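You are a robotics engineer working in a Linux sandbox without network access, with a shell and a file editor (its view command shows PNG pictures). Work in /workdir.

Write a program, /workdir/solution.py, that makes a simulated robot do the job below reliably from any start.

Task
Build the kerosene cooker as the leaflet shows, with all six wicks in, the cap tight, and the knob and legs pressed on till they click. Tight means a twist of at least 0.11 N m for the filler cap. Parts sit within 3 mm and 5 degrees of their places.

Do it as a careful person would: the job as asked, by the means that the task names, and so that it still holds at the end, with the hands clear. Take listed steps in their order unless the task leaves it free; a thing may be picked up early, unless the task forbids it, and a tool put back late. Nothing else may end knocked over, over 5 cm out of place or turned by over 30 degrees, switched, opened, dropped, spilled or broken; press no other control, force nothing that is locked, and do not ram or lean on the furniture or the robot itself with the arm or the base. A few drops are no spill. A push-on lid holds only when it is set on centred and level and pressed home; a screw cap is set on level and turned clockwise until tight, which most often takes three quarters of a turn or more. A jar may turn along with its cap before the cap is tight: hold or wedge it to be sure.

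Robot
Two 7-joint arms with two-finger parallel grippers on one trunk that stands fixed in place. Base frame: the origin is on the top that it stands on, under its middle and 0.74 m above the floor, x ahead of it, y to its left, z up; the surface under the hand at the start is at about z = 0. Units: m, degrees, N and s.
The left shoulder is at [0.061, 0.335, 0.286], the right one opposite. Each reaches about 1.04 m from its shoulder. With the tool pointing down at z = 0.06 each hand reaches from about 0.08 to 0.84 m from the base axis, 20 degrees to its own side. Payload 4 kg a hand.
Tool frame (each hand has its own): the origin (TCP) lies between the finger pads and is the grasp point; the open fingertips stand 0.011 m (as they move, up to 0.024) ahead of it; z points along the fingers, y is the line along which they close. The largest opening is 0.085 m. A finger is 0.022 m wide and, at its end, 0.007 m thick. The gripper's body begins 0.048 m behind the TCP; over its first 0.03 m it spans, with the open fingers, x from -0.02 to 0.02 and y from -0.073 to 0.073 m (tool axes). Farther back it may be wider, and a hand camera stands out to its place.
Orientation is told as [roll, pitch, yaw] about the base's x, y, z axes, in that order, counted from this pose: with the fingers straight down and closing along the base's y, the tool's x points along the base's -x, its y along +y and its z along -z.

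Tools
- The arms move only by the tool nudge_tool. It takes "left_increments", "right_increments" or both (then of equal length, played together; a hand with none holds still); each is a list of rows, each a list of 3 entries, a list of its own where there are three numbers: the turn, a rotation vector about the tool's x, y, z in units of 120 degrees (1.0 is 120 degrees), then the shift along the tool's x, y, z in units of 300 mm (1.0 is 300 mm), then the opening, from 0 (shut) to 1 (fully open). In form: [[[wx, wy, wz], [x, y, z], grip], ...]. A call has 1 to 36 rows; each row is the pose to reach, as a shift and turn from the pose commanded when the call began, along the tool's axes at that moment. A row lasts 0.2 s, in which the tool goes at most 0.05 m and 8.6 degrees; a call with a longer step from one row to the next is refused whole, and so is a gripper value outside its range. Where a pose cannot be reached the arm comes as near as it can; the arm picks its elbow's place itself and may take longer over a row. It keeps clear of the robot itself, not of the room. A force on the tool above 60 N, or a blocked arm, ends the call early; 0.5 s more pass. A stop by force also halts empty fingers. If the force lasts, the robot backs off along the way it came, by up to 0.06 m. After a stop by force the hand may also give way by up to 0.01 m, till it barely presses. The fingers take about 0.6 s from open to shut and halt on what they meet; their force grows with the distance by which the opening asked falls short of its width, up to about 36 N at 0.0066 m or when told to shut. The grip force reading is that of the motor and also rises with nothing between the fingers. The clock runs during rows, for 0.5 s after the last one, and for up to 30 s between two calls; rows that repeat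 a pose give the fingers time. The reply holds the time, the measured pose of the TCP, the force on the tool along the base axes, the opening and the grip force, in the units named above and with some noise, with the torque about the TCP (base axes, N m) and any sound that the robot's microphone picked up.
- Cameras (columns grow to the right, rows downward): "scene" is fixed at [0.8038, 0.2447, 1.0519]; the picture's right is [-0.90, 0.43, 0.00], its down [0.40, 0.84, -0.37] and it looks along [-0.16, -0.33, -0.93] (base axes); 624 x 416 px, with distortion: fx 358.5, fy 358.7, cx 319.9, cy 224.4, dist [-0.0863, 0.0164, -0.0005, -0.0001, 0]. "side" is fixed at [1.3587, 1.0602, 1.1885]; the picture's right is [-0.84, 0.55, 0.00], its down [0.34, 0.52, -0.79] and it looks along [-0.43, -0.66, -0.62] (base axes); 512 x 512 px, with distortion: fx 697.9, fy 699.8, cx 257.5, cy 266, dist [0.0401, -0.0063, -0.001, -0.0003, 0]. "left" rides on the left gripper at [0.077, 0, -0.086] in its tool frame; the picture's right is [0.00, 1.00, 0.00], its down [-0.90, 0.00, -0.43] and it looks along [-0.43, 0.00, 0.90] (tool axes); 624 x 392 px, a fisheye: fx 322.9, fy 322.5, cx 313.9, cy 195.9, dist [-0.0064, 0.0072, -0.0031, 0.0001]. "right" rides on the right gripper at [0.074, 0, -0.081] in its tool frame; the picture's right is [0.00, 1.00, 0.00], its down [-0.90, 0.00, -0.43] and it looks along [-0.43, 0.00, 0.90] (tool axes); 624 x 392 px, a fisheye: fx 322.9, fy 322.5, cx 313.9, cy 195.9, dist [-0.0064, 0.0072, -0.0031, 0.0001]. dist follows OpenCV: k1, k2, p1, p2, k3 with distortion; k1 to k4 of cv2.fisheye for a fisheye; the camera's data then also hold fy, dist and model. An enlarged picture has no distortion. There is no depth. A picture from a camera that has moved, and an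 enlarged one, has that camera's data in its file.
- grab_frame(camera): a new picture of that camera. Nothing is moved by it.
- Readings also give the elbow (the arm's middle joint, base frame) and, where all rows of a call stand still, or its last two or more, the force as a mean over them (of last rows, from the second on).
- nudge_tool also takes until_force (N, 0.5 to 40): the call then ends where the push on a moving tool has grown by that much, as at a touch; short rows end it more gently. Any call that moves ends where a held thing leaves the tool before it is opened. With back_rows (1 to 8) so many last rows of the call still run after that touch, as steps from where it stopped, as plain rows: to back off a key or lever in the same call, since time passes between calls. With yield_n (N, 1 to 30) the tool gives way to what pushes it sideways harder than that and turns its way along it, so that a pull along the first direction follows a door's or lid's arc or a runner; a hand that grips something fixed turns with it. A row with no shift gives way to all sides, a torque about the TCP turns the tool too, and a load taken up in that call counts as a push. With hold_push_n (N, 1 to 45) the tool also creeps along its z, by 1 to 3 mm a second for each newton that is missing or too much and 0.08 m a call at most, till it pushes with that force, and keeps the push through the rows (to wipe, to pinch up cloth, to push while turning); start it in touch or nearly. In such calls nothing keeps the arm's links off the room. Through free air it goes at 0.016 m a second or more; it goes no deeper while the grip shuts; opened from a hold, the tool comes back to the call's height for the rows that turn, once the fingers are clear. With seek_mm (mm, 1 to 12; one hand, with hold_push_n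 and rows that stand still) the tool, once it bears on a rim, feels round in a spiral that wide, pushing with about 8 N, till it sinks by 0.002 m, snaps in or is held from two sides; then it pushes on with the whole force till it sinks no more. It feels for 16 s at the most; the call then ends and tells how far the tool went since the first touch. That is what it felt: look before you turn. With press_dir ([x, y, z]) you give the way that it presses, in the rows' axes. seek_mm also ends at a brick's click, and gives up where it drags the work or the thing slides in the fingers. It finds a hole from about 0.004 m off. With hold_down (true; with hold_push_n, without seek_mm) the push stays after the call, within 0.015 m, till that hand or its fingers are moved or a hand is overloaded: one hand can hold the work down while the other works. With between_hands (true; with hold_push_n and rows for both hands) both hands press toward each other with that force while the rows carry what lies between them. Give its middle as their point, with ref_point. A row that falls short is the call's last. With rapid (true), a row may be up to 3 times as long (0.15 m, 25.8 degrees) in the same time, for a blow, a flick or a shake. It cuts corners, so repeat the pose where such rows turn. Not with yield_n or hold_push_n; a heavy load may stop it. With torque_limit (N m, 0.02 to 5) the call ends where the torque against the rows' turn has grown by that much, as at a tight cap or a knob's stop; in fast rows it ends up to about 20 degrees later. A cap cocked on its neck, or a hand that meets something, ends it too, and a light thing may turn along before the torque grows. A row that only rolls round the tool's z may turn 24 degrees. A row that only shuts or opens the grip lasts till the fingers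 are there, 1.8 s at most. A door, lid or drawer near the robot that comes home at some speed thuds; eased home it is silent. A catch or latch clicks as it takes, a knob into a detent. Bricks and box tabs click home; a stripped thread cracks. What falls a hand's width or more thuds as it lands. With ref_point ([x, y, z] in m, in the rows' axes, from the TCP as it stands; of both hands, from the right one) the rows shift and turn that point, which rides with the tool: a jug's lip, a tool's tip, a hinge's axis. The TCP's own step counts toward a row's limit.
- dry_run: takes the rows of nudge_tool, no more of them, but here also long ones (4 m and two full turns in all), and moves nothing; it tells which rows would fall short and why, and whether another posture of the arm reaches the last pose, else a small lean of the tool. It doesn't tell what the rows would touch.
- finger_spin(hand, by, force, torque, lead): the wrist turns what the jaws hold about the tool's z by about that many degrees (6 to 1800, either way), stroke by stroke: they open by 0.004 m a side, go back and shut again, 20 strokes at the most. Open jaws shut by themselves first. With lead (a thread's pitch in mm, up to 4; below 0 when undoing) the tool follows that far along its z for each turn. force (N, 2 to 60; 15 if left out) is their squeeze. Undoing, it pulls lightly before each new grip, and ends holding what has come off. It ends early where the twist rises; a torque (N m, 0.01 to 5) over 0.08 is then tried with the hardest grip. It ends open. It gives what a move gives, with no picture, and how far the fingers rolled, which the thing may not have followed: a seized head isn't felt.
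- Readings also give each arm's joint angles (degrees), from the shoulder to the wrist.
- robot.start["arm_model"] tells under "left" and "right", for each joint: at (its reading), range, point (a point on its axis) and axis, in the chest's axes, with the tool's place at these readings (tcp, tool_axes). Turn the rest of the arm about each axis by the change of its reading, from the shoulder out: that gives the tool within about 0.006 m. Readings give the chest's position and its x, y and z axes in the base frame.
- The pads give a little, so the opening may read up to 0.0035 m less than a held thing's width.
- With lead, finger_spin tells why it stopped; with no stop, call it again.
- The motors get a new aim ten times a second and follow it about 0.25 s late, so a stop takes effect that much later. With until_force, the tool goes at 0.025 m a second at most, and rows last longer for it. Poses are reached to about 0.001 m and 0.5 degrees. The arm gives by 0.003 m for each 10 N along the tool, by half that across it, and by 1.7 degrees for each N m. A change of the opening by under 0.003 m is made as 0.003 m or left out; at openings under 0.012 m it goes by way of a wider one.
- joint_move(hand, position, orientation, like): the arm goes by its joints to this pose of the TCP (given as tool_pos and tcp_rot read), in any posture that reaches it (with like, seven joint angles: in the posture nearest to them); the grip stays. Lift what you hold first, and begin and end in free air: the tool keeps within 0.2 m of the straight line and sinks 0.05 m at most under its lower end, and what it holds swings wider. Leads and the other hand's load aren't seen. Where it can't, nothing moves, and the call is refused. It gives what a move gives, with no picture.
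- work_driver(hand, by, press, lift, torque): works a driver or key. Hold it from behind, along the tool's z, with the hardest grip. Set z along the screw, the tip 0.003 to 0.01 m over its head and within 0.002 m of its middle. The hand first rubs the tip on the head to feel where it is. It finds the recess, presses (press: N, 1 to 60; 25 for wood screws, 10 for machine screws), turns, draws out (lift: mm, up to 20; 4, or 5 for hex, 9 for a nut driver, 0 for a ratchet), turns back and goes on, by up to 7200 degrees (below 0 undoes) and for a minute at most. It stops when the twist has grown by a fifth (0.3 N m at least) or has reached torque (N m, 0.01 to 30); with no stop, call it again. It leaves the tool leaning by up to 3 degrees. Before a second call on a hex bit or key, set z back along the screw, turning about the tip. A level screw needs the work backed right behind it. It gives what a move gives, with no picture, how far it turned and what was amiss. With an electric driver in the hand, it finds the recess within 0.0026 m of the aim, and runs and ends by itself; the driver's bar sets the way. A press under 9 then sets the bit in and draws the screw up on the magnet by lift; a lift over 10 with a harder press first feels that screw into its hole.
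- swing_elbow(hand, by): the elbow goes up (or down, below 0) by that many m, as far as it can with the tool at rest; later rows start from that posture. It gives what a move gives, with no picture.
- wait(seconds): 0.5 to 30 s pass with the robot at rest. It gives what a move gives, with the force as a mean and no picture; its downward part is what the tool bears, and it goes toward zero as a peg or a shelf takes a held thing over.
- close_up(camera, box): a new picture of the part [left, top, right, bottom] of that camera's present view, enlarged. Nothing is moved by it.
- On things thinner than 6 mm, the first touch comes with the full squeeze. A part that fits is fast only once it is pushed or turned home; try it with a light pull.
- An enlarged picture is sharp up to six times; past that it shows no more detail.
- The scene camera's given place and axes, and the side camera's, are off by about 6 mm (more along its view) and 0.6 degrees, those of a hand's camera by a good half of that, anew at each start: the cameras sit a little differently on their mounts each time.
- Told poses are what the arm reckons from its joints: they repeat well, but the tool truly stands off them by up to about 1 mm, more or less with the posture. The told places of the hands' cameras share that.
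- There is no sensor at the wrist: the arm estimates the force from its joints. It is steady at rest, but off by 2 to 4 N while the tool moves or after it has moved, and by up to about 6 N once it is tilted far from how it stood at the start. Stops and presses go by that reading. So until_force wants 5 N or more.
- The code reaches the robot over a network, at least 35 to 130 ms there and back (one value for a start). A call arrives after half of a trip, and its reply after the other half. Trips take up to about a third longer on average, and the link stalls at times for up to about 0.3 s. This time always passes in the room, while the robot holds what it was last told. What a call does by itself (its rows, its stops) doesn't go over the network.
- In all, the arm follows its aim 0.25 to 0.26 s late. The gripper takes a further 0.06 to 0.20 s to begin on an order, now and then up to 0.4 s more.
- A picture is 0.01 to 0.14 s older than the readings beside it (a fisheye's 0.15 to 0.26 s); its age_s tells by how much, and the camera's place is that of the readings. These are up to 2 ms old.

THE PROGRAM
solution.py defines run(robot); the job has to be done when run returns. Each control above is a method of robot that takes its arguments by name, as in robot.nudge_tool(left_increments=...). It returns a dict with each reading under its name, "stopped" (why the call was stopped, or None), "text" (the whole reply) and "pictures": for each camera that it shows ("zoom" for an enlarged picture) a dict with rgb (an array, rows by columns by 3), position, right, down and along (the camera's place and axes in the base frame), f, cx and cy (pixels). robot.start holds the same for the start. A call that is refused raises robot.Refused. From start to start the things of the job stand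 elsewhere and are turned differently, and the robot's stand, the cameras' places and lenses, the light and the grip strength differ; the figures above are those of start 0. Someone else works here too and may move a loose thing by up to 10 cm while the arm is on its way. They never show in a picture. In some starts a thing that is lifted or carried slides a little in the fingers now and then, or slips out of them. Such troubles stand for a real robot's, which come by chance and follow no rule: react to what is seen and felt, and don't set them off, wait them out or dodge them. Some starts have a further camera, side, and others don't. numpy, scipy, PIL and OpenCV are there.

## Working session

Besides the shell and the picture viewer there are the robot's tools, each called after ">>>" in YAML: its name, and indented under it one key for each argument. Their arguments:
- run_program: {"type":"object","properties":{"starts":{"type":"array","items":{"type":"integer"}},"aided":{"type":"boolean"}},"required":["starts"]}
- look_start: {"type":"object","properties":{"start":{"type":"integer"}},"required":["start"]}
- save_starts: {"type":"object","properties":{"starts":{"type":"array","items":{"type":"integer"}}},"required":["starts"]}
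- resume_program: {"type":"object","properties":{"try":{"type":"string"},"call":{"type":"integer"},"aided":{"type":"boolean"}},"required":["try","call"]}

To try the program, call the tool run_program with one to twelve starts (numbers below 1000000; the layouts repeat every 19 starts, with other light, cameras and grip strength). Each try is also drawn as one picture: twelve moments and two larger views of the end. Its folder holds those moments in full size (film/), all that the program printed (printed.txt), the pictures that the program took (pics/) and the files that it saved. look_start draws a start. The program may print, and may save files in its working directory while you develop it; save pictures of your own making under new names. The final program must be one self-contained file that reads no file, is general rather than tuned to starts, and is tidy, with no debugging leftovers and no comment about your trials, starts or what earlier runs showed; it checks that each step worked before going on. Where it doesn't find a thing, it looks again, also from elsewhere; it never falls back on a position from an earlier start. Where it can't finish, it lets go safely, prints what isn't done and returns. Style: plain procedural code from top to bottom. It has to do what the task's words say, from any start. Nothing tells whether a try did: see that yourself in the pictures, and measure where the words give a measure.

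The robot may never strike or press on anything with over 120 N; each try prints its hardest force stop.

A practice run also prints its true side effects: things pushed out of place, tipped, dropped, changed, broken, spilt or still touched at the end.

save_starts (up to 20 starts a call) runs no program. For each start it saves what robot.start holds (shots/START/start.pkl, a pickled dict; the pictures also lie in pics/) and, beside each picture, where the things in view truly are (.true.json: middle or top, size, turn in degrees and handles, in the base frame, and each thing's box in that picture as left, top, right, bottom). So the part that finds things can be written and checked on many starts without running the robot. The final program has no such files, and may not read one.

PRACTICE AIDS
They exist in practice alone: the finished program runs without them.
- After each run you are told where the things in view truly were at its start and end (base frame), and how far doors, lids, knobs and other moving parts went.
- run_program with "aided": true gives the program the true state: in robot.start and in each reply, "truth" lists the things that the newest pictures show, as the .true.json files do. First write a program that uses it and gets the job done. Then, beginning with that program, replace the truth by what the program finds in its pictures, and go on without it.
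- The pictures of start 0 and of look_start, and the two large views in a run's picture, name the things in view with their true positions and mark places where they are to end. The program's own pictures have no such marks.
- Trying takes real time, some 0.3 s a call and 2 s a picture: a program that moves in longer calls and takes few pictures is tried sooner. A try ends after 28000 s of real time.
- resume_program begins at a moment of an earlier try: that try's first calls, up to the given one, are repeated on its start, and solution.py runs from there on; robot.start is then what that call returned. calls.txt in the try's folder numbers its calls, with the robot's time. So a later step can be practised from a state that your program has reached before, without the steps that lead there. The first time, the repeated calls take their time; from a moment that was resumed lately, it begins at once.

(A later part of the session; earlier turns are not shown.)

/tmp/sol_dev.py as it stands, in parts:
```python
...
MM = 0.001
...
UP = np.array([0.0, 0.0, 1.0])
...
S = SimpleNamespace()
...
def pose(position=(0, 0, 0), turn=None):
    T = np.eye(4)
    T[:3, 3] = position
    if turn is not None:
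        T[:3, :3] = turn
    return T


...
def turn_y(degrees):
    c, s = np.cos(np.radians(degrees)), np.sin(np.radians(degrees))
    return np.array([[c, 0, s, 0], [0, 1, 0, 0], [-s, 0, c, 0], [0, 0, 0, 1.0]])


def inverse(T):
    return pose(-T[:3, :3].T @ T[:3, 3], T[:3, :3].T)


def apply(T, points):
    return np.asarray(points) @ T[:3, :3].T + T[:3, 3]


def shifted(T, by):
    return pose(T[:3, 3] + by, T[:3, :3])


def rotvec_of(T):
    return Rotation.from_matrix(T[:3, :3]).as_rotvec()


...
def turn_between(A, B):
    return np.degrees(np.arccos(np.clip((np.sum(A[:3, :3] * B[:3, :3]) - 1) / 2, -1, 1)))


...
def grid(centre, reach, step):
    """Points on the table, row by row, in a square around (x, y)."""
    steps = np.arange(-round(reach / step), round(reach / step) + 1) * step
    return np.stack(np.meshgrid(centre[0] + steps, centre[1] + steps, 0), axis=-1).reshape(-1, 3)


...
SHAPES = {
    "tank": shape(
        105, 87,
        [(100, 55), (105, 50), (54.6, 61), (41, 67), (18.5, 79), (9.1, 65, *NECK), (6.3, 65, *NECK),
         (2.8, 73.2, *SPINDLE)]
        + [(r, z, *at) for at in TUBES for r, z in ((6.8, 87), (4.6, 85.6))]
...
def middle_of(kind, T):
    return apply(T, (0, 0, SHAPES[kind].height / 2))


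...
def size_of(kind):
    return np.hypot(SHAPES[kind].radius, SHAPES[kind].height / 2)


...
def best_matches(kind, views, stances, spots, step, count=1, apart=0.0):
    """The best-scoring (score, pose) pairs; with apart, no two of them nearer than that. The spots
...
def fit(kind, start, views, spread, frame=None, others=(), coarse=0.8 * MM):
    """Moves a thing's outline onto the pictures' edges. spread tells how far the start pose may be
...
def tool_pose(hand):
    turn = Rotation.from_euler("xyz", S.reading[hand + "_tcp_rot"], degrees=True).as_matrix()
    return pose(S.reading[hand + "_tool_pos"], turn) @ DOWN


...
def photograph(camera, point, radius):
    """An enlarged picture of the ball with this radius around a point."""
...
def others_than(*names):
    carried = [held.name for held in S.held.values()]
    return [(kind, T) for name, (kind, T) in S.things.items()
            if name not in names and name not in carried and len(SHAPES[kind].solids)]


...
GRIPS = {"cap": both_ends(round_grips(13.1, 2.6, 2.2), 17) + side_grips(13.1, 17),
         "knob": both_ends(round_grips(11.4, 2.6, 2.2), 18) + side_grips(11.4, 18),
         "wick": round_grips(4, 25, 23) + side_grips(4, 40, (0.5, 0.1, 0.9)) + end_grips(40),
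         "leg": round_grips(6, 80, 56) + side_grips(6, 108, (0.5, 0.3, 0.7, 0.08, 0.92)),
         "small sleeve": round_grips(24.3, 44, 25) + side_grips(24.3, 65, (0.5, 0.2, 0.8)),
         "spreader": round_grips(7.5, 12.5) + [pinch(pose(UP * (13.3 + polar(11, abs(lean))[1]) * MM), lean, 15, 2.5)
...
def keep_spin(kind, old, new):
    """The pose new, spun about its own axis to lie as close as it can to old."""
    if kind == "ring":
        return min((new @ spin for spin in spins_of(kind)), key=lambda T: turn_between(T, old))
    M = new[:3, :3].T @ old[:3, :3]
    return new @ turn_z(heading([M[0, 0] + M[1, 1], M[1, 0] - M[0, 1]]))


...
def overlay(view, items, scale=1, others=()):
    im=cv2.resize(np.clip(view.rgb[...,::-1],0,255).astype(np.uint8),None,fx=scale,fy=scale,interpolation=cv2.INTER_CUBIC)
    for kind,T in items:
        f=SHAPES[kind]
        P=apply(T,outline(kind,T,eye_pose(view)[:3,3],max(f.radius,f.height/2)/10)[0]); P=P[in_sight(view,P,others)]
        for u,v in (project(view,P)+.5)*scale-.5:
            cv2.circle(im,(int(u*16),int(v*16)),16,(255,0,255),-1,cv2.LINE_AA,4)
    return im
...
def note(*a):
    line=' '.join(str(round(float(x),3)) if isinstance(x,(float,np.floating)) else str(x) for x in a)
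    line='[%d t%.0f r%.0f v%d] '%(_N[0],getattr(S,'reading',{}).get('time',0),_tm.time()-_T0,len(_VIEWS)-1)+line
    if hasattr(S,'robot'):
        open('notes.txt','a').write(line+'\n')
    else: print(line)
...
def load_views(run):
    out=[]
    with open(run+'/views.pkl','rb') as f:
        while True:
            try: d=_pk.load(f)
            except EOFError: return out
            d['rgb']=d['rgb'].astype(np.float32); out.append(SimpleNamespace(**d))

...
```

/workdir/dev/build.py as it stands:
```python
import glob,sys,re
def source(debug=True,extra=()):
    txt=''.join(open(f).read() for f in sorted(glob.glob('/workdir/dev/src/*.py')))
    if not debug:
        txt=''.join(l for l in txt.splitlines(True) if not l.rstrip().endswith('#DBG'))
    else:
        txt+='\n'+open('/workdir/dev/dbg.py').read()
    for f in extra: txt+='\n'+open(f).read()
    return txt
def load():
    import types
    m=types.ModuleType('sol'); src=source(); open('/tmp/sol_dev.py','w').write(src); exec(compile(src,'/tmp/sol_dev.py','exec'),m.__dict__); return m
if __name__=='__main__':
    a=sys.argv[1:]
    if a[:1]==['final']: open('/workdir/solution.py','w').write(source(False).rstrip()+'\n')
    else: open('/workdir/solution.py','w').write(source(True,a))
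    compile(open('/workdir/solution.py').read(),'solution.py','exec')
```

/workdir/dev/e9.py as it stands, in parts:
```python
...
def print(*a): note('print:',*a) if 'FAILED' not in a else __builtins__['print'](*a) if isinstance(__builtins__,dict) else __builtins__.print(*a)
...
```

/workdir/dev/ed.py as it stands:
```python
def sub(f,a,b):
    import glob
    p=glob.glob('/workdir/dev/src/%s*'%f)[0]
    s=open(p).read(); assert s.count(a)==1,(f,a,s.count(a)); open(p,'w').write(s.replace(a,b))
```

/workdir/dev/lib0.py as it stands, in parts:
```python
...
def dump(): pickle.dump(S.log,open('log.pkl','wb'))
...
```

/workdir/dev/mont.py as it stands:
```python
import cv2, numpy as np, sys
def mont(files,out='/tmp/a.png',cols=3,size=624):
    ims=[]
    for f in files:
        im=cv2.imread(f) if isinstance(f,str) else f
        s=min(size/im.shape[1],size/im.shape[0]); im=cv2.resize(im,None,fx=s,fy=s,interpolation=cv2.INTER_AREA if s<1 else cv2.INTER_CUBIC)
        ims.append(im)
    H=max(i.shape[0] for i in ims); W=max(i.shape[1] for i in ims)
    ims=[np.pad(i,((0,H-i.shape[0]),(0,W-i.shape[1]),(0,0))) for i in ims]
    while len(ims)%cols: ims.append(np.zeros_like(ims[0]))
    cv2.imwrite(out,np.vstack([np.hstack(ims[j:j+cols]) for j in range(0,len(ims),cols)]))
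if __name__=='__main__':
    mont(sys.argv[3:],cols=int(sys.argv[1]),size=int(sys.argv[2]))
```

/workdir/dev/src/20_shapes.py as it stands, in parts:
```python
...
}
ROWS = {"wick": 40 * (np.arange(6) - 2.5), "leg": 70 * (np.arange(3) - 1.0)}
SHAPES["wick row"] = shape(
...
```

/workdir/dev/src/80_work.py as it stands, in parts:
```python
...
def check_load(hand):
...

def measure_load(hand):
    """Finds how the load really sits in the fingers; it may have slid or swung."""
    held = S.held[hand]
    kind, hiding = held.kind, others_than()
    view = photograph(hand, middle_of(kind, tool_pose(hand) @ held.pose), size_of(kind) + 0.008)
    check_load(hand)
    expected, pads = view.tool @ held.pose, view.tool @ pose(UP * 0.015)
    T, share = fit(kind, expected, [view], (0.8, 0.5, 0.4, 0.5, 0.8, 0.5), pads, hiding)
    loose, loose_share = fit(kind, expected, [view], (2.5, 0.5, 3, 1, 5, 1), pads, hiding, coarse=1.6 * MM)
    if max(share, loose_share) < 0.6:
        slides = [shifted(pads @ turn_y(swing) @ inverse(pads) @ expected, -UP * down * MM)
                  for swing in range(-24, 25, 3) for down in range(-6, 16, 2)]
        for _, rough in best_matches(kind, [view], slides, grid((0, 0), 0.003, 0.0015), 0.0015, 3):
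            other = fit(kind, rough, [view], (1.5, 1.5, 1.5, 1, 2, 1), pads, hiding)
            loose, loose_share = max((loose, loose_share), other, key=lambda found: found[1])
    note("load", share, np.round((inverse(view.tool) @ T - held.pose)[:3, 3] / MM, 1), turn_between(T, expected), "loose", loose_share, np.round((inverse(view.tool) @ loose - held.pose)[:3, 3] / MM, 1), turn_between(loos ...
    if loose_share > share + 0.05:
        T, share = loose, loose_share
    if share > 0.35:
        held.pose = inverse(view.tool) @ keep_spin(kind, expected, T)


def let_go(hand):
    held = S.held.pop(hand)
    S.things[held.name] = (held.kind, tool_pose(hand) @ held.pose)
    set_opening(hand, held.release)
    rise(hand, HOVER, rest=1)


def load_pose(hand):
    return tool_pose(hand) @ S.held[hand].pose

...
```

```bash
cd /workdir/dev; cat > t50.py <<'E'
import build,sys,time; globals().update(build.load().__dict__)
from mont import mont
ims=[]
def wide(kind,view,expected,hiding):
    pads=view.tool@pose(UP*0.015)
    swings=[pads@turn_y(a)@inverse(pads)@expected for a in range(-64,65,4)]
    slides=grid((0,0.007),0.0165,0.0015)[:,[0,2,1]]@pads[:3,:3].T
    out=[]
    for sc,rough in best_matches(kind,[view],swings,slides,0.0015,5):
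        T,sh=fit(kind,rough,[view],(1.5,0.7,1.5,1,3,1),pads,hiding)
        out.append((sh,sc,T))
    return out
for a in sys.argv[1:]:
    run,i=a.split(':'); V=load_views('/workdir/runs/'+run); v=V[int(i)]; del V
    S.mount_error=v.mount_error; S.things=v.things; S.held={k:SimpleNamespace(**h) for k,h in v.held.items()}
    h=S.held[v.camera]; exp=v.tool@h.pose; t=time.time()
    out=wide(h.kind,v,exp,others_than())
    pads=v.tool@pose(UP*0.015)
    for sh,sc,T in out:
        D=inverse(pads)@T@inverse(exp)@pads
        print(a,h.kind,'%.2f %.2f'%(sh,sc),np.round(D[:3,3]*1000,1),np.round(np.degrees(rotvec_of(D)),1))
    print(time.time()-t)
    ims.append(overlay(v,[(h.kind,max(out,key=lambda o:o[0])[2])]))
mont(ims,cols=min(len(ims),4),size=400)
E
python3 t50.py 021_start21:50 021_start21:52 021_start19:53 021_start19:55 021_start21:48 021_start19:74 021_start20:27 021_start20:47
```

```text
021_start21:50 wick 0.36 0.48 [ -2.4   0.  -11.7] [  0.1 -54.7   0.1]
021_start21:50 wick 0.25 0.47 [-10.1   0.3  -3.1] [  1.3 -57.7   0.5]
021_start21:50 wick 0.38 0.47 [ -2.4   0.  -11.8] [  0.1 -55.4   0. ]
021_start21:50 wick 0.27 0.47 [-10.9   0.7  -1.8] [  2.1 -58.7   0.9]
021_start21:50 wick 0.23 0.46 [-9.5  0.4 -3.6] [  0.3 -56.8   0. ]
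0.704582929611206
021_start21:52 wick 0.28 0.48 [ -5.    0.  -10.2] [  0.  -53.8   0. ]
021_start21:52 wick 0.21 0.47 [-9.6  0.2 -4.5] [  1.  -56.6   0.4]
021_start21:52 wick 0.25 0.45 [-9.2  0.3 -4.1] [  0.3 -56.5   0. ]
021_start21:52 wick 0.27 0.45 [-14.6   0.3   2.1] [  1.8 -56.2   0.7]
021_start21:52 wick 0.31 0.45 [-14.2   0.3   1.3] [  1.8 -66.4   1. ]
0.6853926181793213
021_start19:53 wide sleeve 0.53 0.28 [-11.5  -0.5   6. ] [ -0.5 -37.2  -0.3]
021_start19:53 wide sleeve 0.41 0.27 [-11.7  -0.3   5. ] [  0.1 -33.1   0. ]
021_start19:53 wide sleeve 0.76 0.26 [-12.8   1.2   9.5] [ -1.2 -45.5  -1.2]
021_start19:53 wide sleeve 0.54 0.25 [-12.7   0.8  10.3] [  0.2 -40.7  -0.4]
021_start19:53 wide sleeve 0.37 0.25 [-9.   0.3  9. ] [  0.5 -60.5   0.1]
0.45013976097106934
021_start19:55 wide sleeve 0.81 0.28 [-17.4   0.9   5.7] [ -1.4 -63.6  -2.1]
021_start19:55 wide sleeve 0.45 0.27 [-17.7  -0.4   1.6] [ -1.9 -61.3  -2. ]
021_start19:55 wide sleeve 0.45 0.26 [-17.3  -0.1   2.6] [ -2.2 -61.5  -1. ]
021_start19:55 wide sleeve 0.51 0.26 [-18.9   1.3   6.8] [ -2.1 -62.7  -1.3]
021_start19:55 wide sleeve 0.38 0.26 [-13.6  -0.8  -3.3] [ -1.1 -60.4  -0.5]
0.4614551067352295
021_start21:48 wick 0.29 0.44 [ -5.3   0.1 -10.5] [  0.3 -54.9   0.1]
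021_start21:48 wick 0.21 0.44 [-10.4   0.4  -4.1] [  0.6 -54.3   0.1]
021_start21:48 wick 0.28 0.43 [-15.2   0.4   2. ] [  2.2 -55.2   0.9]
021_start21:48 wick 0.27 0.43 [-6.   0.1 -8.9] [  0.5 -57.    0.2]
021_start21:48 wick 0.32 0.43 [-15.3   0.4   1.9] [  2.2 -63.4   1.1]
0.7087273597717285
021_start19:74 wide sleeve 0.52 0.55 [-1.6  0.2  1.4] [0.  0.3 0. ]
021_start19:74 wide sleeve 0.37 0.39 [-4.  -0.   3.9] [ 0.1 -0.2 -0.2]
021_start19:74 wide sleeve 0.53 0.37 [ 0.1 -0.5  2. ] [-0.7 -0.9  0.5]
021_start19:74 wide sleeve 0.52 0.36 [-1.3  0.2  1.4] [0.1 0.3 0.4]
021_start19:74 wide sleeve 0.39 0.35 [-3.5 -0.2  2. ] [-0.5  1.8 -0.8]
0.5069234371185303
021_start20:27 wick 0.28 0.37 [-5.5  0.  -9.8] [ -1.2 -53.1  -0.7]
021_start20:27 wick 0.29 0.36 [-9.3  0.9 -6.4] [  0.4 -58.4  -0.1]
021_start20:27 wick 0.30 0.36 [-13.2   0.9  -0.7] [  0.5 -57.7  -0.1]
021_start20:27 wick 0.31 0.36 [-14.9   0.9   0.6] [  0.4 -61.6  -0. ]
021_start20:27 wick 0.22 0.35 [-9.7  0.7 -5.4] [ -0.2 -53.   -0.3]
0.39467668533325195
021_start20:47 small sleeve 0.57 0.56 [-1.2 -0.1 -0.5] [  1.4 -16.6   1. ]
021_start20:47 small sleeve 0.50 0.55 [-1.1  0.  -1. ] [  0.3 -19.6   0.2]
021_start20:47 small sleeve 0.57 0.54 [-1.2 -0.1 -0.4] [  1.3 -16.    0.9]
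021_start20:47 small sleeve 0.57 0.53 [-1.2 -0.1 -0.7] [  1.3 -17.3   1. ]
021_start20:47 small sleeve 0.61 0.51 [0.1 0.1 0.3] [0.  0.4 0. ]
0.38663315773010254
```

View /tmp/a.png

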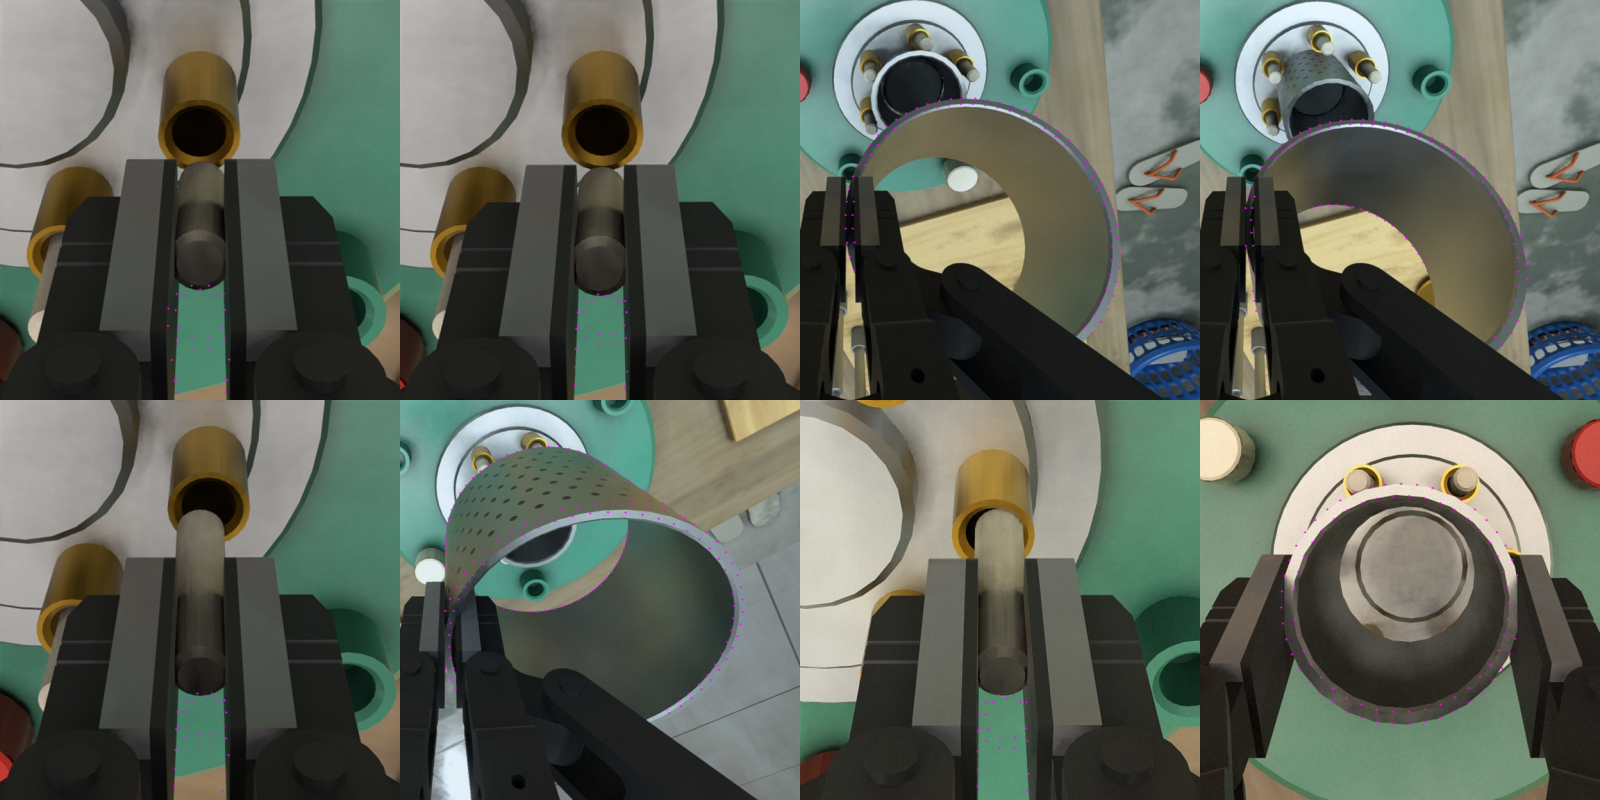

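```bash
cd /workdir/dev; cat > grab_loads.py <<'E'
import build,sys,glob,re,pickle,os; globals().update(build.load().__dict__)
os.makedirs('/tmp/loads',exist_ok=True)
for f in sorted(glob.glob('/workdir/runs/%s/notes.txt'%sys.argv[1])):
    run=f.split('/')[-2]; idx=[int(re.match(r'\[\d+ t\d+ r\d+ v(\d+)\]',l).group(1)) for l in open(f) if '] load ' in l]
    with open('/workdir/runs/'+run+'/views.pkl','rb') as g:
        i=0
        while True:
            try: d=pickle.load(g)
            except EOFError: break
            if i in idx and d['camera'] in d['held']:
                pickle.dump(d,open('/tmp/loads/%s_%s_%d.pkl'%(d['held'][d['camera']]['kind'].replace(' ','-'),run,i),'wb'))
            i+=1
E
python3 grab_loads.py '02[01]_*'; ls /tmp/loads | cut -d_ -f1 | sort | uniq -c; df -h /tmp | tail -1
cat > t51.py <<'E'
import build,sys,time,glob,pickle; globals().update(build.load().__dict__)
from mont import mont
for k in list(GRIPS):
    SHAPES[k+' ends']=SimpleNamespace(**{**vars(SHAPES[k]),'walls':SHAPES[k].walls[:0],'colour':None})
def get(f):
    d=pickle.load(open(f,'rb')); d['rgb']=d['rgb'].astype(np.float32); v=SimpleNamespace(**d)
    S.mount_error=v.mount_error; S.things=v.things; S.held={k:SimpleNamespace(**h) for k,h in v.held.items()}
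    return v,S.held[v.camera]
if __name__=='__main__':
  for f in sorted(glob.glob('/tmp/loads/%s*'%sys.argv[1])):
    v,h=get(f); exp=v.tool@h.pose; pads=v.tool@pose(UP*0.015); hid=others_than(); row=f[11:-4].ljust(30)
    for kind in (h.kind,h.kind+' ends'):
        T,sh=fit(kind,exp,[v],(0.8,0.5,0.4,0.5,0.8,0.5),pads,hid)
        L,ls=fit(kind,exp,[v],(2.5,0.5,3,1,5,1),pads,hid,coarse=1.6*MM)
        row+=' | %.2f %.2f foot %s %s'%(sh,ls,np.round((inverse(pads)@T-inverse(pads)@exp)[[0,2],3]*1000,1),np.round((inverse(pads)@L-inverse(pads)@exp)[[0,2],3]*1000,1))
    print(row)
E
python3 t51.py wick_021_start2[01] ; python3 t51.py leg_021_start2[0-3]
```

```text
     22 cap
     21 knob
     44 leg
     22 ring
     17 shield
     14 small-sleeve
     15 spreader
    100 wick
     50 wide-sleeve
/dev/vda        252G  9.0G   73G  11% /
```

```bash
cd /workdir/dev; ls /tmp/loads | head -3; python3 t51.py 'wick_021_start2[01]' 2>&1 | tail -30; python3 t51.py 'leg_021_start2[0-3]' 2>&1 | tail
```

```text
cap_020_start0_19.pkl
cap_020_start10_33.pkl
cap_020_start10_37.pkl
```

```bash
cd /workdir/dev; ls /tmp/loads | grep wick_021 | head -3; python3 - <<'E'
import glob
print(glob.glob('/tmp/loads/wick_021_start2[01]*')[:3])
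E
tail -12 t51.py; python3 t51.py 'wick_021_start20'; echo rc $?
```

```text
wick_021_start19_25.pkl
wick_021_start19_29.pkl
wick_021_start19_33.pkl
['/tmp/loads/wick_021_start20_23.pkl', '/tmp/loads/wick_021_start21_42.pkl', '/tmp/loads/wick_021_start21_52.pkl']
def get(f):
    d=pickle.load(open(f,'rb')); d['rgb']=d['rgb'].astype(np.float32); v=SimpleNamespace(**d)
    S.mount_error=v.mount_error; S.things=v.things; S.held={k:SimpleNamespace(**h) for k,h in v.held.items()}
    return v,S.held[v.camera]
if __name__=='__main__':
  for f in sorted(glob.glob('/tmp/loads/%s*'%sys.argv[1])):
    v,h=get(f); exp=v.tool@h.pose; pads=v.tool@pose(UP*0.015); hid=others_than(); row=f[11:-4].ljust(30)
    for kind in (h.kind,h.kind+' ends'):
        T,sh=fit(kind,exp,[v],(0.8,0.5,0.4,0.5,0.8,0.5),pads,hid)
        L,ls=fit(kind,exp,[v],(2.5,0.5,3,1,5,1),pads,hid,coarse=1.6*MM)
        row+=' | %.2f %.2f foot %s %s'%(sh,ls,np.round((inverse(pads)@T-inverse(pads)@exp)[[0,2],3]*1000,1),np.round((inverse(pads)@L-inverse(pads)@exp)[[0,2],3]*1000,1))
    print(row)
rc 0
```

```bash
cd /workdir/dev; sed -i "s/if __name__=='__main__':/if sys.argv[0].endswith('t51.py'):/" t51.py; python3 t51.py 'wick_021_start2[01]' 2>&1 | tail -30; python3 t51.py 'leg_021_start2[0-3]' 2>&1 | tail -12
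```

```text
wick_021_start20_23            | 0.63 0.62 foot [-0.1  0.1] [-0.4  0.8] | 0.67 0.67 foot [ 0.  -0.2] [ 0.1 -0.3]
wick_021_start20_27            | 0.54 0.55 foot [ 0.1 -0.1] [-0.3  0.7] | 0.66 0.68 foot [ 0.1 -0.1] [ 0.1 -0.2]
wick_021_start20_31            | 0.63 0.61 foot [ 0.1 -0. ] [ 0.5 -0.7] | 0.71 0.70 foot [ 0.2 -0.1] [0.1 0. ]
wick_021_start20_35            | 0.71 0.72 foot [-0.4  0.4] [-0.6  0.8] | 0.79 0.79 foot [-0.4  0.4] [-0.6  0.8]
wick_021_start20_39            | 0.66 0.51 foot [-0.3  0.3] [-3.1  5.4] | 0.72 0.72 foot [-0.3  0.3] [-0.5  0.6]
wick_021_start20_43            | 0.71 0.72 foot [-1.3  0.7] [-1.7  1.4] | 0.70 0.75 foot [-1.3  0.7] [-1.7  1.5]
wick_021_start21_42            | 0.71 0.71 foot [-0.3 -0.1] [-0.3 -0.2] | 0.75 0.75 foot [-0.4 -0.1] [-0.3 -0.1]
wick_021_start21_44            | 0.71 0.71 foot [-1.5  0.5] [-1.8  1.2] | 0.72 0.73 foot [-1.5  0.6] [-1.8  1.1]
wick_021_start21_48            | 0.73 0.73 foot [0.  0.2] [-0.1  0.3] | 0.76 0.76 foot [0.  0.2] [-0.   0.2]
wick_021_start21_50            | 0.47 0.44 foot [0.9 0.4] [0.4 1.4] | 0.53 0.45 foot [1.  0.1] [1.2 0.6]
wick_021_start21_52            | 0.44 0.47 foot [ 1.5 -0.3] [ 1.9 -1.2] | 0.49 0.54 foot [ 1.4 -0.3] [ 1.8 -1. ]
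wick_021_start21_56            | 0.71 0.63 foot [-0.1 -0. ] [-0.  -0.1] | 0.69 0.70 foot [-0.1  0. ] [-0.1  0. ]
wick_021_start21_60            | 0.70 0.71 foot [ 0.2 -0.1] [ 0.2 -0.3] | 0.69 0.69 foot [0.1 0. ] [0.1 0. ]
wick_021_start21_69            | 0.69 0.69 foot [-0.1 -0.1] [-0.  -0.1] | 0.69 0.69 foot [-0.1 -0. ] [-0.  -0.2]
wick_021_start21_73            | 0.58 0.53 foot [ 0.  -0.1] [ 1.2 -2.4] | 0.76 0.78 foot [-0.  0.] [-0.  0.]
leg_021_start20_63             | 0.76 0.73 foot [-0.6  0.3] [-0.7  0.8] | 0.74 0.77 foot [-0.6  0.4] [-0.8  0.9]
leg_021_start20_67             | 0.71 0.58 foot [-0.2  0.3] [3.5 2.1] | 0.71 0.56 foot [-0.2  0.3] [8. 2.]
leg_021_start20_71             | 0.65 0.67 foot [-0.2  0.1] [-0.3  0.4] | 0.66 0.72 foot [-0.2  0.1] [-0.3  0.4]
leg_021_start21_102            | 0.72 0.73 foot [ 0.1 -0.3] [ 0.2 -0.5] | 0.68 0.68 foot [ 0.  -0.2] [ 0.  -0.3]
leg_021_start21_106            | 0.76 0.76 foot [-0.1 -0. ] [-0.1  0. ] | 0.77 0.77 foot [-0.1  0. ] [-0.1  0.2]
leg_021_start21_98             | 0.75 0.75 foot [ 0.2 -0. ] [0.2 0. ] | 0.76 0.78 foot [0.1 0.2] [0.1 0.4]
leg_021_start22_63             | 0.81 0.81 foot [0.4 0.1] [0.3 0.3] | 0.81 0.81 foot [0.3 0.2] [0.2 0.5]
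leg_021_start22_67             | 0.71 0.71 foot [ 0.5 -0.1] [ 0.5 -0.1] | 0.76 0.76 foot [ 0.5 -0. ] [ 0.5 -0.1]
leg_021_start22_71             | 0.76 0.76 foot [0.2 0.1] [0.1 0.3] | 0.75 0.74 foot [0.1 0.2] [0.  0.5]
leg_021_start23_67             | 0.70 0.70 foot [0.4 0.2] [0.3 0.6] | 0.70 0.71 foot [0.4 0.3] [0.2 0.6]
leg_021_start23_71             | 0.75 0.74 foot [-0.  -0.1] [-0.1  0.1] | 0.78 0.79 foot [-0.1  0.1] [-0.3  0.5]
leg_021_start23_75             | 0.72 0.75 foot [0.2 0.2] [-0.   0.9] | 0.74 0.76 foot [0.1 0.4] [-0.1  1.2]
```

```bash
cd /workdir/dev; cat > t52.py <<'E'
exec(open('t51.py').read().split("if sys.argv[0]")[0])
ims=[]
def wide(kind,view,expected,hiding):
    pads=view.tool@pose(UP*0.015); look=kind+' ends'
    swings=[pads@turn_y(a)@inverse(pads)@expected for a in range(-66,67,3)]
    slides=grid((0,0.007),0.018,0.001)[:,[0,2,1]]@pads[:3,:3].T
    out=[]
    for sc,rough in best_matches(look,[view],swings,slides,0.001 if SHAPES[kind].radius<.02 else .002,6):
        T,sh=fit(look,rough,[view],(1.5,0.7,1.5,1,3,1),pads,hiding)
        out.append((sh,sc,T))
    return out
for a in sys.argv[1:]:
  for f in sorted(glob.glob('/tmp/loads/*%s.pkl'%a)):
    v,h=get(f); exp=v.tool@h.pose; t=time.time()
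    out=wide(h.kind,v,exp,others_than())
    pads=v.tool@pose(UP*0.015); print(f[11:-4],'%.1fs'%(time.time()-t))
    for sh,sc,T in sorted(out,key=lambda o:-o[0])[:3]:
        D=inverse(pads)@T@inverse(exp)@pads
        print('    %.2f %.2f'%(sh,sc),np.round(D[:3,3]*1000,1),np.round(np.degrees(rotvec_of(D)),1))
    ims.append(overlay(v,[(h.kind,max(out,key=lambda o:o[0])[2])]))
mont(ims,cols=min(len(ims),4),size=400)
E
python3 t52.py 021_start21_50 021_start21_52 021_start19_53 021_start19_55 021_start21_48 021_start20_27 021_start20_47 021_start20_67 021_start19_15 021_start23_20 021_start19_83 021_start23_79
```

```text
wick_021_start21_50 0.8s
    0.62 0.63 [19.7 -0.  -4.4] [  0.  -36.1  -0. ]
    0.57 0.63 [19.9  0.1 -3.9] [ -1.  -31.6  -0.2]
    0.51 0.62 [18.7  0.2 -0.5] [ -0.4 -26.4   0. ]
wick_021_start21_52 0.8s
    0.70 0.63 [20.6  0.3 -5. ] [ -0.5 -30.5   0.1]
    0.69 0.63 [20.   0.3 -3.9] [ -0.6 -30.5   0.1]
    0.63 0.63 [19.4  0.3 -2.8] [ -0.6 -30.5   0. ]
wide-sleeve_021_start19_53 0.7s
    0.77 0.27 [-12.8   1.3   9.7] [ -1.4 -45.6  -1. ]
    0.76 0.30 [-12.9   1.2   9.6] [ -1.4 -45.6  -1.2]
    0.54 0.28 [-12.8   0.8  10.2] [  0.3 -40.5  -0.5]
wide-sleeve_021_start19_55 0.7s
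    0.77 0.29 [-17.5   0.8   5.4] [ -1.2 -63.3  -2.2]
    0.46 0.28 [-17.2  -0.3   2.7] [ -2.6 -61.4  -0.8]
    0.46 0.28 [-17.7  -0.4   1.6] [ -1.8 -61.3  -2. ]
wick_021_start21_48 0.8s
    0.25 0.49 [19.1  0.2  0.3] [-0.1 59.4  0.1]
    0.23 0.49 [16.3  0.   5.2] [-0.1 59.6  0. ]
    0.23 0.49 [ 9.2 -0.1 17.4] [-0.1 58.8  0.1]
wick_021_start20_27 0.6s
    0.49 0.57 [18.4 -0.3 -1. ] [ -1.2 -26.3  -0.4]
    0.37 0.58 [13.1  0.2  7. ] [  0.  -27.2   0.1]
    0.36 0.58 [14.6  0.1  4.3] [ -0.3 -27.2  -0. ]
small-sleeve_021_start20_47 0.7s
    0.62 0.62 [0.3 0.1 0.2] [0.1 1.2 0.1]
    0.61 0.63 [0.2 0.1 0.3] [0.  0.6 0. ]
    0.57 0.65 [-1.2 -0.1 -0.5] [  1.4 -16.7   1. ]
leg_021_start20_67 0.3s
    0.73 0.54 [-1.   0.1  0.9] [-0.1  0.4  0. ]
    0.71 0.43 [-1.4  0.1  1.5] [-0.1  0.6 -0. ]
    0.68 0.41 [-2.5  0.   2.8] [-0.1  1.   0. ]
knob_021_start19_15 0.7s
    0.70 0.45 [ 1.   0.4 -1.6] [-0.2  0.2 -0. ]
    0.66 0.43 [-1.1  0.3  0.5] [ -0.2 -17.3  -0.1]
    0.66 0.43 [-1.   0.2  0.2] [ -0.1 -23.8  -0. ]
cap_021_start23_20 0.7s
    0.71 0.46 [ 1.   0.4 -2. ] [-1.   2.7 -0.2]
    0.71 0.48 [ 1.   0.4 -2. ] [-1.   2.7 -0.2]
    0.62 0.45 [ 2.8  0.7 -3.7] [ 1.  -1.2  0.3]
spreader_021_start19_83 0.6s
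    0.72 0.51 [-0.   0.   0.1] [ 0.1 -0.1  0. ]
    0.72 0.47 [-0.  0.  0.] [ 0.1 -0.2  0. ]
    0.71 0.61 [-0.1  0.   0.1] [0.1 0.1 0. ]
ring_021_start23_79 0.5s
    0.75 0.37 [-0.4  0.1 -1. ] [0.1 0.7 0.3]
    0.75 0.31 [-0.4  0.1 -1. ] [0.1 0.8 0.3]
    0.75 0.28 [-0.4  0.1 -0.9] [0.1 0.7 0.3]
```

```bash
cd /workdir/dev; cat > t53.py <<'E'
exec(open('t51.py').read().split("if sys.argv[0]")[0])
ims=[]
v,h=get('/tmp/loads/wick_021_start21_50.pkl'); exp=v.tool@h.pose; pads=v.tool@pose(UP*0.015); hid=others_than()
print(np.round(h.pose[:3,3]*1000,1), np.round(apply(h.pose,UP*.04)*1000,1))
out=[]
for a in range(-40,1,4):
  for x in (-6,0,6):
    st=pads@pose((x*MM,0,0))@turn_y(a)@inverse(pads)@exp
    T,sh=fit('wick ends',st,[v],(2.5,.5,2.5,1,5,1),pads,hid,coarse=1.6*MM)
    L=inverse(v.tool)@T
    out.append((sh,T)); print(a,x,'%.2f'%sh,'foot',np.round(L[:3,3]*1000,1),'top',np.round(apply(L,UP*.04)*1000,1),round(turn_between(T,exp)))
out.sort(key=lambda o:-o[0])
for sh,T in out[:2]: ims.append(overlay(v,[('wick ends',T)],2)[300:1248,300:950])
ims.append(overlay(v,[],2)[300:1248,300:950])
cv2.imwrite('/tmp/a.png',np.hstack(ims))
E
python3 t53.py
```

```text
[-0.2 -0.2 49.6] [-0.2  0.1  9.6]
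-40 -6 0.58 foot [-20.6   0.5  40.2] top [3.4 0.  8.3] 37
-40 0 0.59 foot [-19.3   0.   41.6] top [3.2 0.  8.5] 34
-40 6 0.44 foot [-16.8   0.   48. ] top [ 9.1  0.3 17.5] 40
-36 -6 0.59 foot [-19.4  -0.7  41.7] top [3.1 0.  8.7] 34
-36 0 0.59 foot [-19.3  -0.7  41.6] top [3.2 0.  8.5] 34
-36 6 0.43 foot [-20.5  -0.4  40.6] top [ 6.2  0.6 10.8] 42
-32 -6 0.59 foot [-19.4  -0.7  41.7] top [3.1 0.  8.7] 34
-32 0 0.59 foot [-19.3  -0.7  41.6] top [3.2 0.  8.5] 34
-32 6 0.29 foot [-11.1  -0.1  49.8] top [ 5.4 -0.7 13.4] 24
-28 -6 0.59 foot [-19.4  -0.7  41.7] top [3.1 0.  8.7] 34
-28 0 0.59 foot [-19.3  -0.7  41.6] top [3.2 0.  8.5] 34
-28 6 0.35 foot [-8.  -0.2 45.1] top [8.5 0.5 8.7] 24
-24 -6 0.34 foot [-20.5  -0.4  40.3] top [-1.9  0.2  4.8] 28
-24 0 0.73 foot [-8.8 -0.  46.8] top [2.9 0.  8.6] 17
-24 6 0.28 foot [-8.  -0.2 46.9] top [ 7.9 -0.5 10.2] 23
-20 -6 0.34 foot [-20.4  -0.4  40.2] top [-1.8  0.2  4.8] 28
-20 0 0.75 foot [-8.8 -0.  46.8] top [2.9 0.  8.6] 17
-20 6 0.28 foot [-8.  -0.2 46.9] top [ 7.9 -0.5 10.2] 24
-16 -6 0.32 foot [-18.7  -0.3  41.1] top [-1.8  0.2  4.8] 25
-16 0 0.68 foot [-7.6 -0.6 46.6] top [3.3 0.  8.1] 16
-16 6 0.27 foot [-7.2 -0.2 45.4] top [ 9.3 -0.4  9. ] 24
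-12 -6 0.30 foot [-7.9 -0.2 46. ] top [-2.6  0.1  6.3] 8
-12 0 0.75 foot [-8.8 -0.  46.8] top [2.9 0.  8.6] 17
-12 6 0.26 foot [ 2.1 -0.9 49. ] top [8.8 0.1 9.5] 10
-8 -6 0.30 foot [-7.9 -0.2 46. ] top [-2.6  0.1  6.3] 8
-8 0 0.72 foot [-8.8 -0.  46.8] top [2.9 0.  8.6] 17
-8 6 0.29 foot [-0.8 -0.6 53.1] top [ 5.9 -0.2 13.7] 10
-4 -6 0.30 foot [-7.9 -0.2 46. ] top [-2.6  0.1  6.3] 8
-4 0 0.53 foot [ 0.9 -0.2 49.6] top [ 1.  -0.3  9.6] 0
-4 6 0.30 foot [-0.4 -0.4 53.6] top [ 5.6 -0.2 14.1] 9
0 -6 0.25 foot [-7.  -0.2 46.3] top [-2.7  0.1  6.5] 6
0 0 0.52 foot [ 1.4 -0.4 49.4] top [ 1.  -0.3  9.4] 1
0 6 0.34 foot [10.7 -1.4 49. ] top [ 8.7 -0.5  9.1] 3
```

View /tmp/a.png

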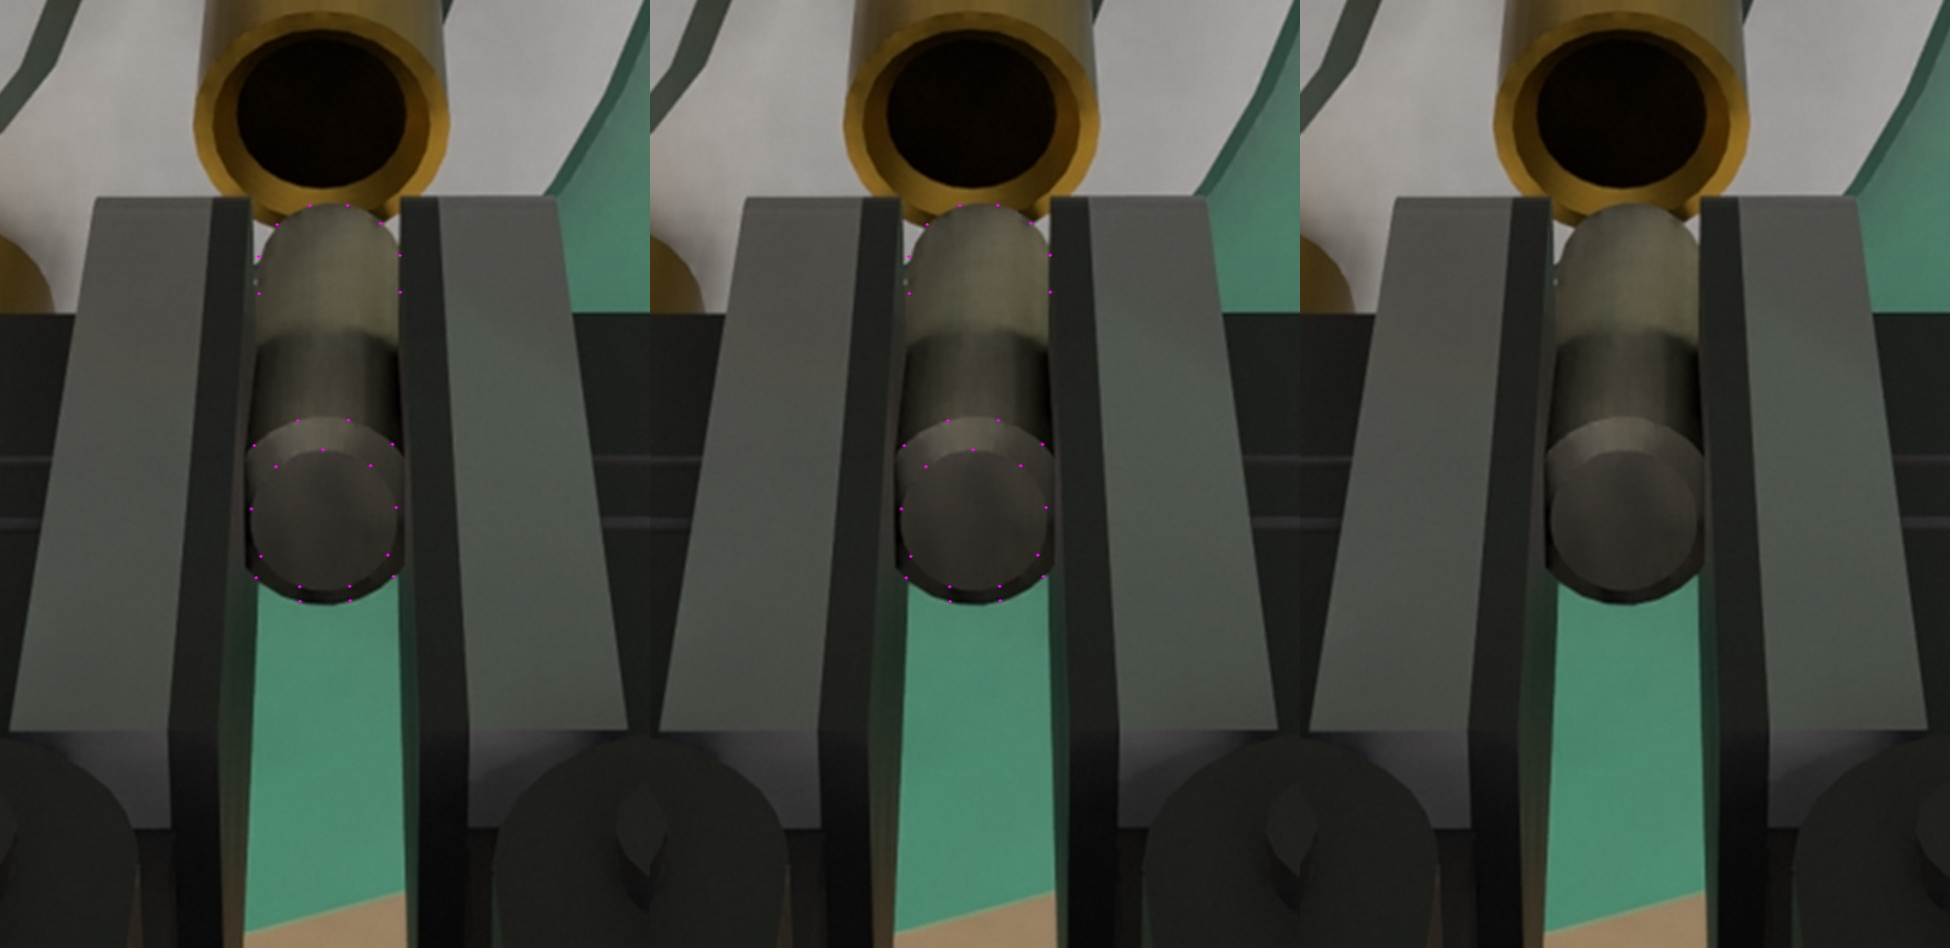

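```bash
cd /workdir/dev; cp -r src ../src_021_backup; cat > /tmp/p.py <<'E'
from ed import sub
sub('20','''ROWS = {"wick"''','''for rod in ("wick", "leg"):
    SHAPES[rod + " ends"] = SimpleNamespace(**{**vars(SHAPES[rod]), "walls": np.zeros((0, 5)), "colour": None})
ROWS = {"wick"''')
s=open('src/80_work.py').read()
a=s.index('def measure_load'); b=s.index('def let_go')
new='''def measure_load(hand):
    """Finds how the load really sits in the fingers; it may have slid or swung. A rod is judged by its
    ends, as its sides run along the pads. Returns how clearly the load shows."""
    held = S.held[hand]
    view = photograph(hand, middle_of(held.kind, tool_pose(hand) @ held.pose), size_of(held.kind) + 0.012)
    check_load(hand)
    look, hiding = held.kind + " ends" if held.kind + " ends" in SHAPES else held.kind, others_than()
    expected, pads = view.tool @ held.pose, view.tool @ pose(UP * 0.015)

    def merit(found):
        slid = np.linalg.norm(apply(inverse(found[0]), pads[:3, 3]) - apply(inverse(expected), pads[:3, 3]))
        return found[1] - 0.004 * slid / MM - 0.001 * turn_between(found[0], expected)

    T, share = fit(look, expected, [view], (0.8, 0.5, 0.4, 0.5, 0.8, 0.5), pads, hiding)
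    starts = [expected]
    if share < 0.66:
        starts = [pads @ turn_y(swing) @ inverse(pads) @ expected for swing in range(-66, 67, 6)]
        slides = apply(pose(turn=pads[:3, :3]), grid((0, 0.008), 0.014, 0.001)[:, [0, 2, 1]])
        starts += [best_matches(look, [view], [start], slides, 0.002)[0][1] for start in starts]
        starts += [shifted(expected, pads[:3, 2] * out * MM) for out in (-4, 4, 8, 12)]
    loose = max((fit(look, start, [view], (2.5, 0.5, 3, 1, 5, 1), pads, hiding, coarse=1.6 * MM) for start in starts),
                key=merit)
    note("load", share, np.round((inverse(view.tool) @ T - held.pose)[:3, 3] / MM, 1), turn_between(T, expected), "loose", loose[1], np.round((inverse(view.tool) @ loose[0] - held.pose)[:3, 3] / MM, 1), turn_between(loose[0], expected))  #DBG
    if merit(loose) > share + 0.04:
        T, share = loose
    if share > 0.35:
        held.pose = inverse(view.tool) @ keep_spin(held.kind, expected, T)
    return share


'''
open('src/80_work.py','w').write(s[:a]+new+s[b:])
E
PYTHONPATH=. python3 /tmp/p.py
cat > t54.py <<'E'
import build,sys,time,glob,pickle; M=build.load(); globals().update(M.__dict__)
M.note=lambda *a: None
def get(f):
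    d=pickle.load(open(f,'rb')); d['rgb']=d['rgb'].astype(np.float32); v=SimpleNamespace(**d)
    S.mount_error=v.mount_error; S.things=v.things; S.held={k:SimpleNamespace(**h) for k,h in v.held.items()}
    return v,S.held[v.camera]
M.check_load=lambda h:None
n=0
for f in sorted(glob.glob('/tmp/loads/%s*'%sys.argv[1])):
    if 'wide-sleeve_020_start4' in f: continue
    v,h=get(f); old=h.pose.copy(); M.photograph=lambda *a:v; M.tool_pose=lambda hand:v.tool
    t=time.time(); sh=measure_load(v.camera); t=time.time()-t; n+=1
    d=(h.pose-old)[:3,3]*1000; a=turn_between(h.pose,old)
    if np.linalg.norm(d)>2 or a>3 or sh<.6: print(f[11:-4].ljust(32),'%.2f'%sh,np.round(d,1),round(a,1),'%.1fs'%t,flush=True)
print(n)
E
time python3 t54.py ''
```

```text
cap_020_start14_38               0.75 [ 3.3  0.2 -4.9] 5.7 4.2s
cap_021_start28_28               0.80 [-0.5  0.3 -2.7] 0.6 0.3s
knob_021_start21_31              0.72 [0.7 0.2 2. ] 1.6 0.3s
leg_020_start4_189               0.44 [ -9.7   2.8 -19.7] 14.1 2.2s
leg_020_start8_79                0.52 [ 1.7 -0.2 -2.9] 0.1 2.2s
leg_020_start8_88                0.91 [ 2.3 -0.5  1.1] 1.1 0.1s
leg_021_start19_95               0.75 [ 4.2  1.2 11. ] 2.6 2.1s
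shield_020_start4_172            0.79 [ 2.7 -0.1 -0.1] 1.7 0.1s
shield_021_start20_59            0.84 [-1.5 -1.5  0.3] 0.9 2.7s
small-sleeve_021_start21_77      0.66 [3.1 0.1 2.2] 3.6 0.2s
wick_020_start12_30              0.73 [-4.2 -0.5 -1.6] 7.9 3.0s
wick_020_start14_50              0.54 [ 0.1 -0.1 -0.3] 0.2 2.4s
wick_021_start19_37              0.59 [ 0.3  0.  -0.4] 0.6 2.4s
wick_021_start21_50              0.75 [-8.6  0.1 -2.8] 17.0 2.8s
wick_021_start21_52              0.71 [-6.9 -0.  -3.5] 14.3 2.8s
wide-sleeve_021_start19_53       0.78 [-55.    3.3  -9.9] 45.8 3.0s
wide-sleeve_021_start19_55       0.46 [-66.5  -0.5 -28.2] 58.7 2.9s
wide-sleeve_021_start19_74       0.50 [-1.4 -0.1  1.3] 0.3 3.0s
wide-sleeve_021_start22_51       0.80 [ 2.   0.3 -0. ] 0.1 0.2s
272
real	2m15.165s
user	2m11.659s
sys	0m3.562s
```

```bash
cd /workdir/dev; cat > t55.py <<'E'
exec(open('t54.py').read().split("n=0")[0])
from mont import mont
ims=[]
for a in sys.argv[1:]:
    v,h=get('/tmp/loads/%s.pkl'%a); old=h.pose.copy(); M.photograph=lambda *a:v; M.tool_pose=lambda hand:v.tool
    M.note=print
    measure_load(v.camera)
    ims+= [overlay(v,[(h.kind,v.tool@old)]),overlay(v,[(h.kind,v.tool@h.pose)])]
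mont(ims,cols=4,size=480)
E
python3 t55.py leg_021_start19_95 cap_020_start14_38 wick_020_start12_30 wide-sleeve_021_start19_74; cd ..; grep -A4 "v95\] load" runs/021_start19/notes.txt | cut -c1-200; grep -B4 -A3 "v38\] load" runs/020_start14/notes.txt | cut -c1-200;  grep -B3 -A3 "v30\] load" runs/020_start12/notes.txt | cut -c1-200
```

```text
load 0.3523830268312962 [ 4.4 -0.5 -0.1] 1.9544609929363421 loose 0.7538385956758364 [ 4.2  1.2 11. ] 2.5644700231406437
load 0.4926422486991049 [-1.  -0.2 -0.9] 1.0180428912146042 loose 0.7510121445559264 [ 3.3  0.2 -4.9] 5.718006240464637
load 0.4803332307159184 [ 2.1 -0.  -0.4] 3.454871304991043 loose 0.7319679781415759 [-4.2 -0.5 -1.6] 7.923162376044636
load 0.5039899099020897 [-1.4 -0.1  1.3] 0.5138547686521383 loose 0.524441873368234 [-1.4  0.2  1.4] 0.37969486190411833
[315 t807 r1783 v95] load 0.392 [ 4.4 -0.7  0.2] 1.971 loose 0.842 [ 0.6 -0.5 10.5] 0.481
[317 t812 r1796 v95] lowered [0.3 0.4 1.4] False [-0.5, 0.2, 2.6] 
[318 t815 r1806 v95] press [2.1 1.  1. ] False [0.1, 0.2, 10.9] 
[323 t826 r1832 v95] push [1.2 0.8 0.4] False [-4.6, -1.2, 17.7] snap
[326 t829 r1839 v96] seat leg 2 0.882 [0.3 0.3 3.2] 0.462
[117 t291 r560 v36] bore cap 1 0.01 0.903
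[117 t291 r560 v36] look cap 0.614 [483.1 59.2 56.6] tilt 5.7 hd 37 yaw -111.7 [-1.5 -1.9  0.5]
[120 t297 r569 v36] gripped 26.4 28.1 [ 0.1 -0.3  0.5]
[123 t300 r579 v37] tank 0.702 [485.0 -22.1 0.2] tilt 0.0 hd 77 yaw 91.2 [-2.3  0.1 -0.1]
[124 t300 r582 v38] load 0.493 [-1.  -0.2 -0.9] 1.018 loose 0.746 [ 3.3  0.2 -4.9] 5.722
[127 t321 r638 v38] felt [-3.9 -1.2  2.5] None [-0.0047, -0.0005, -0.0009] 
[132 t384 r749 v38] spin the twist at the wrist rose to the torque asked for 696.0  [-4.5 -0.6 -1.5]
[133 t396 r767 v38] spin the twist at the wrist rose to the torque asked for 698.0  [-4.4 -0.5 -1.5]
[97 t296 r562 v28] load 0.718 [0.2 0.2 0. ] 0.527 loose 0.717 [0.2 0.2 0. ] 0.532
[99 t299 r569 v28] lowered [-0.6 -2.5 17.6] True [-0.7, -1.1, 1.5] 
[102 t301 r576 v29] tank 0.837 [498.1 -21.3 0.1] tilt 0.0 hd -114 yaw 3.6 [ 0.  -0.2  0.2]
[103 t301 r579 v30] load 0.474 [ 2.2  0.2 -0.6] 3.321 loose 0.511 [ 1.5 -0.7  0.9] 4.261
[106 t314 r604 v30] felt [-2.6 -0.9  4.7] stopped in row 2 (left hand): it sank and bears again, or is held from two sides; the commanded pose is now the measured one [-0.0037, 0.0003, -0.0132] 
[109 t317 r612 v31] seat wick 1 0.667 [ 0.2 -0.2  0.3] 0.459
[109 t317 r612 v31] take wick 2 left lean 0 True cost 0.666
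```

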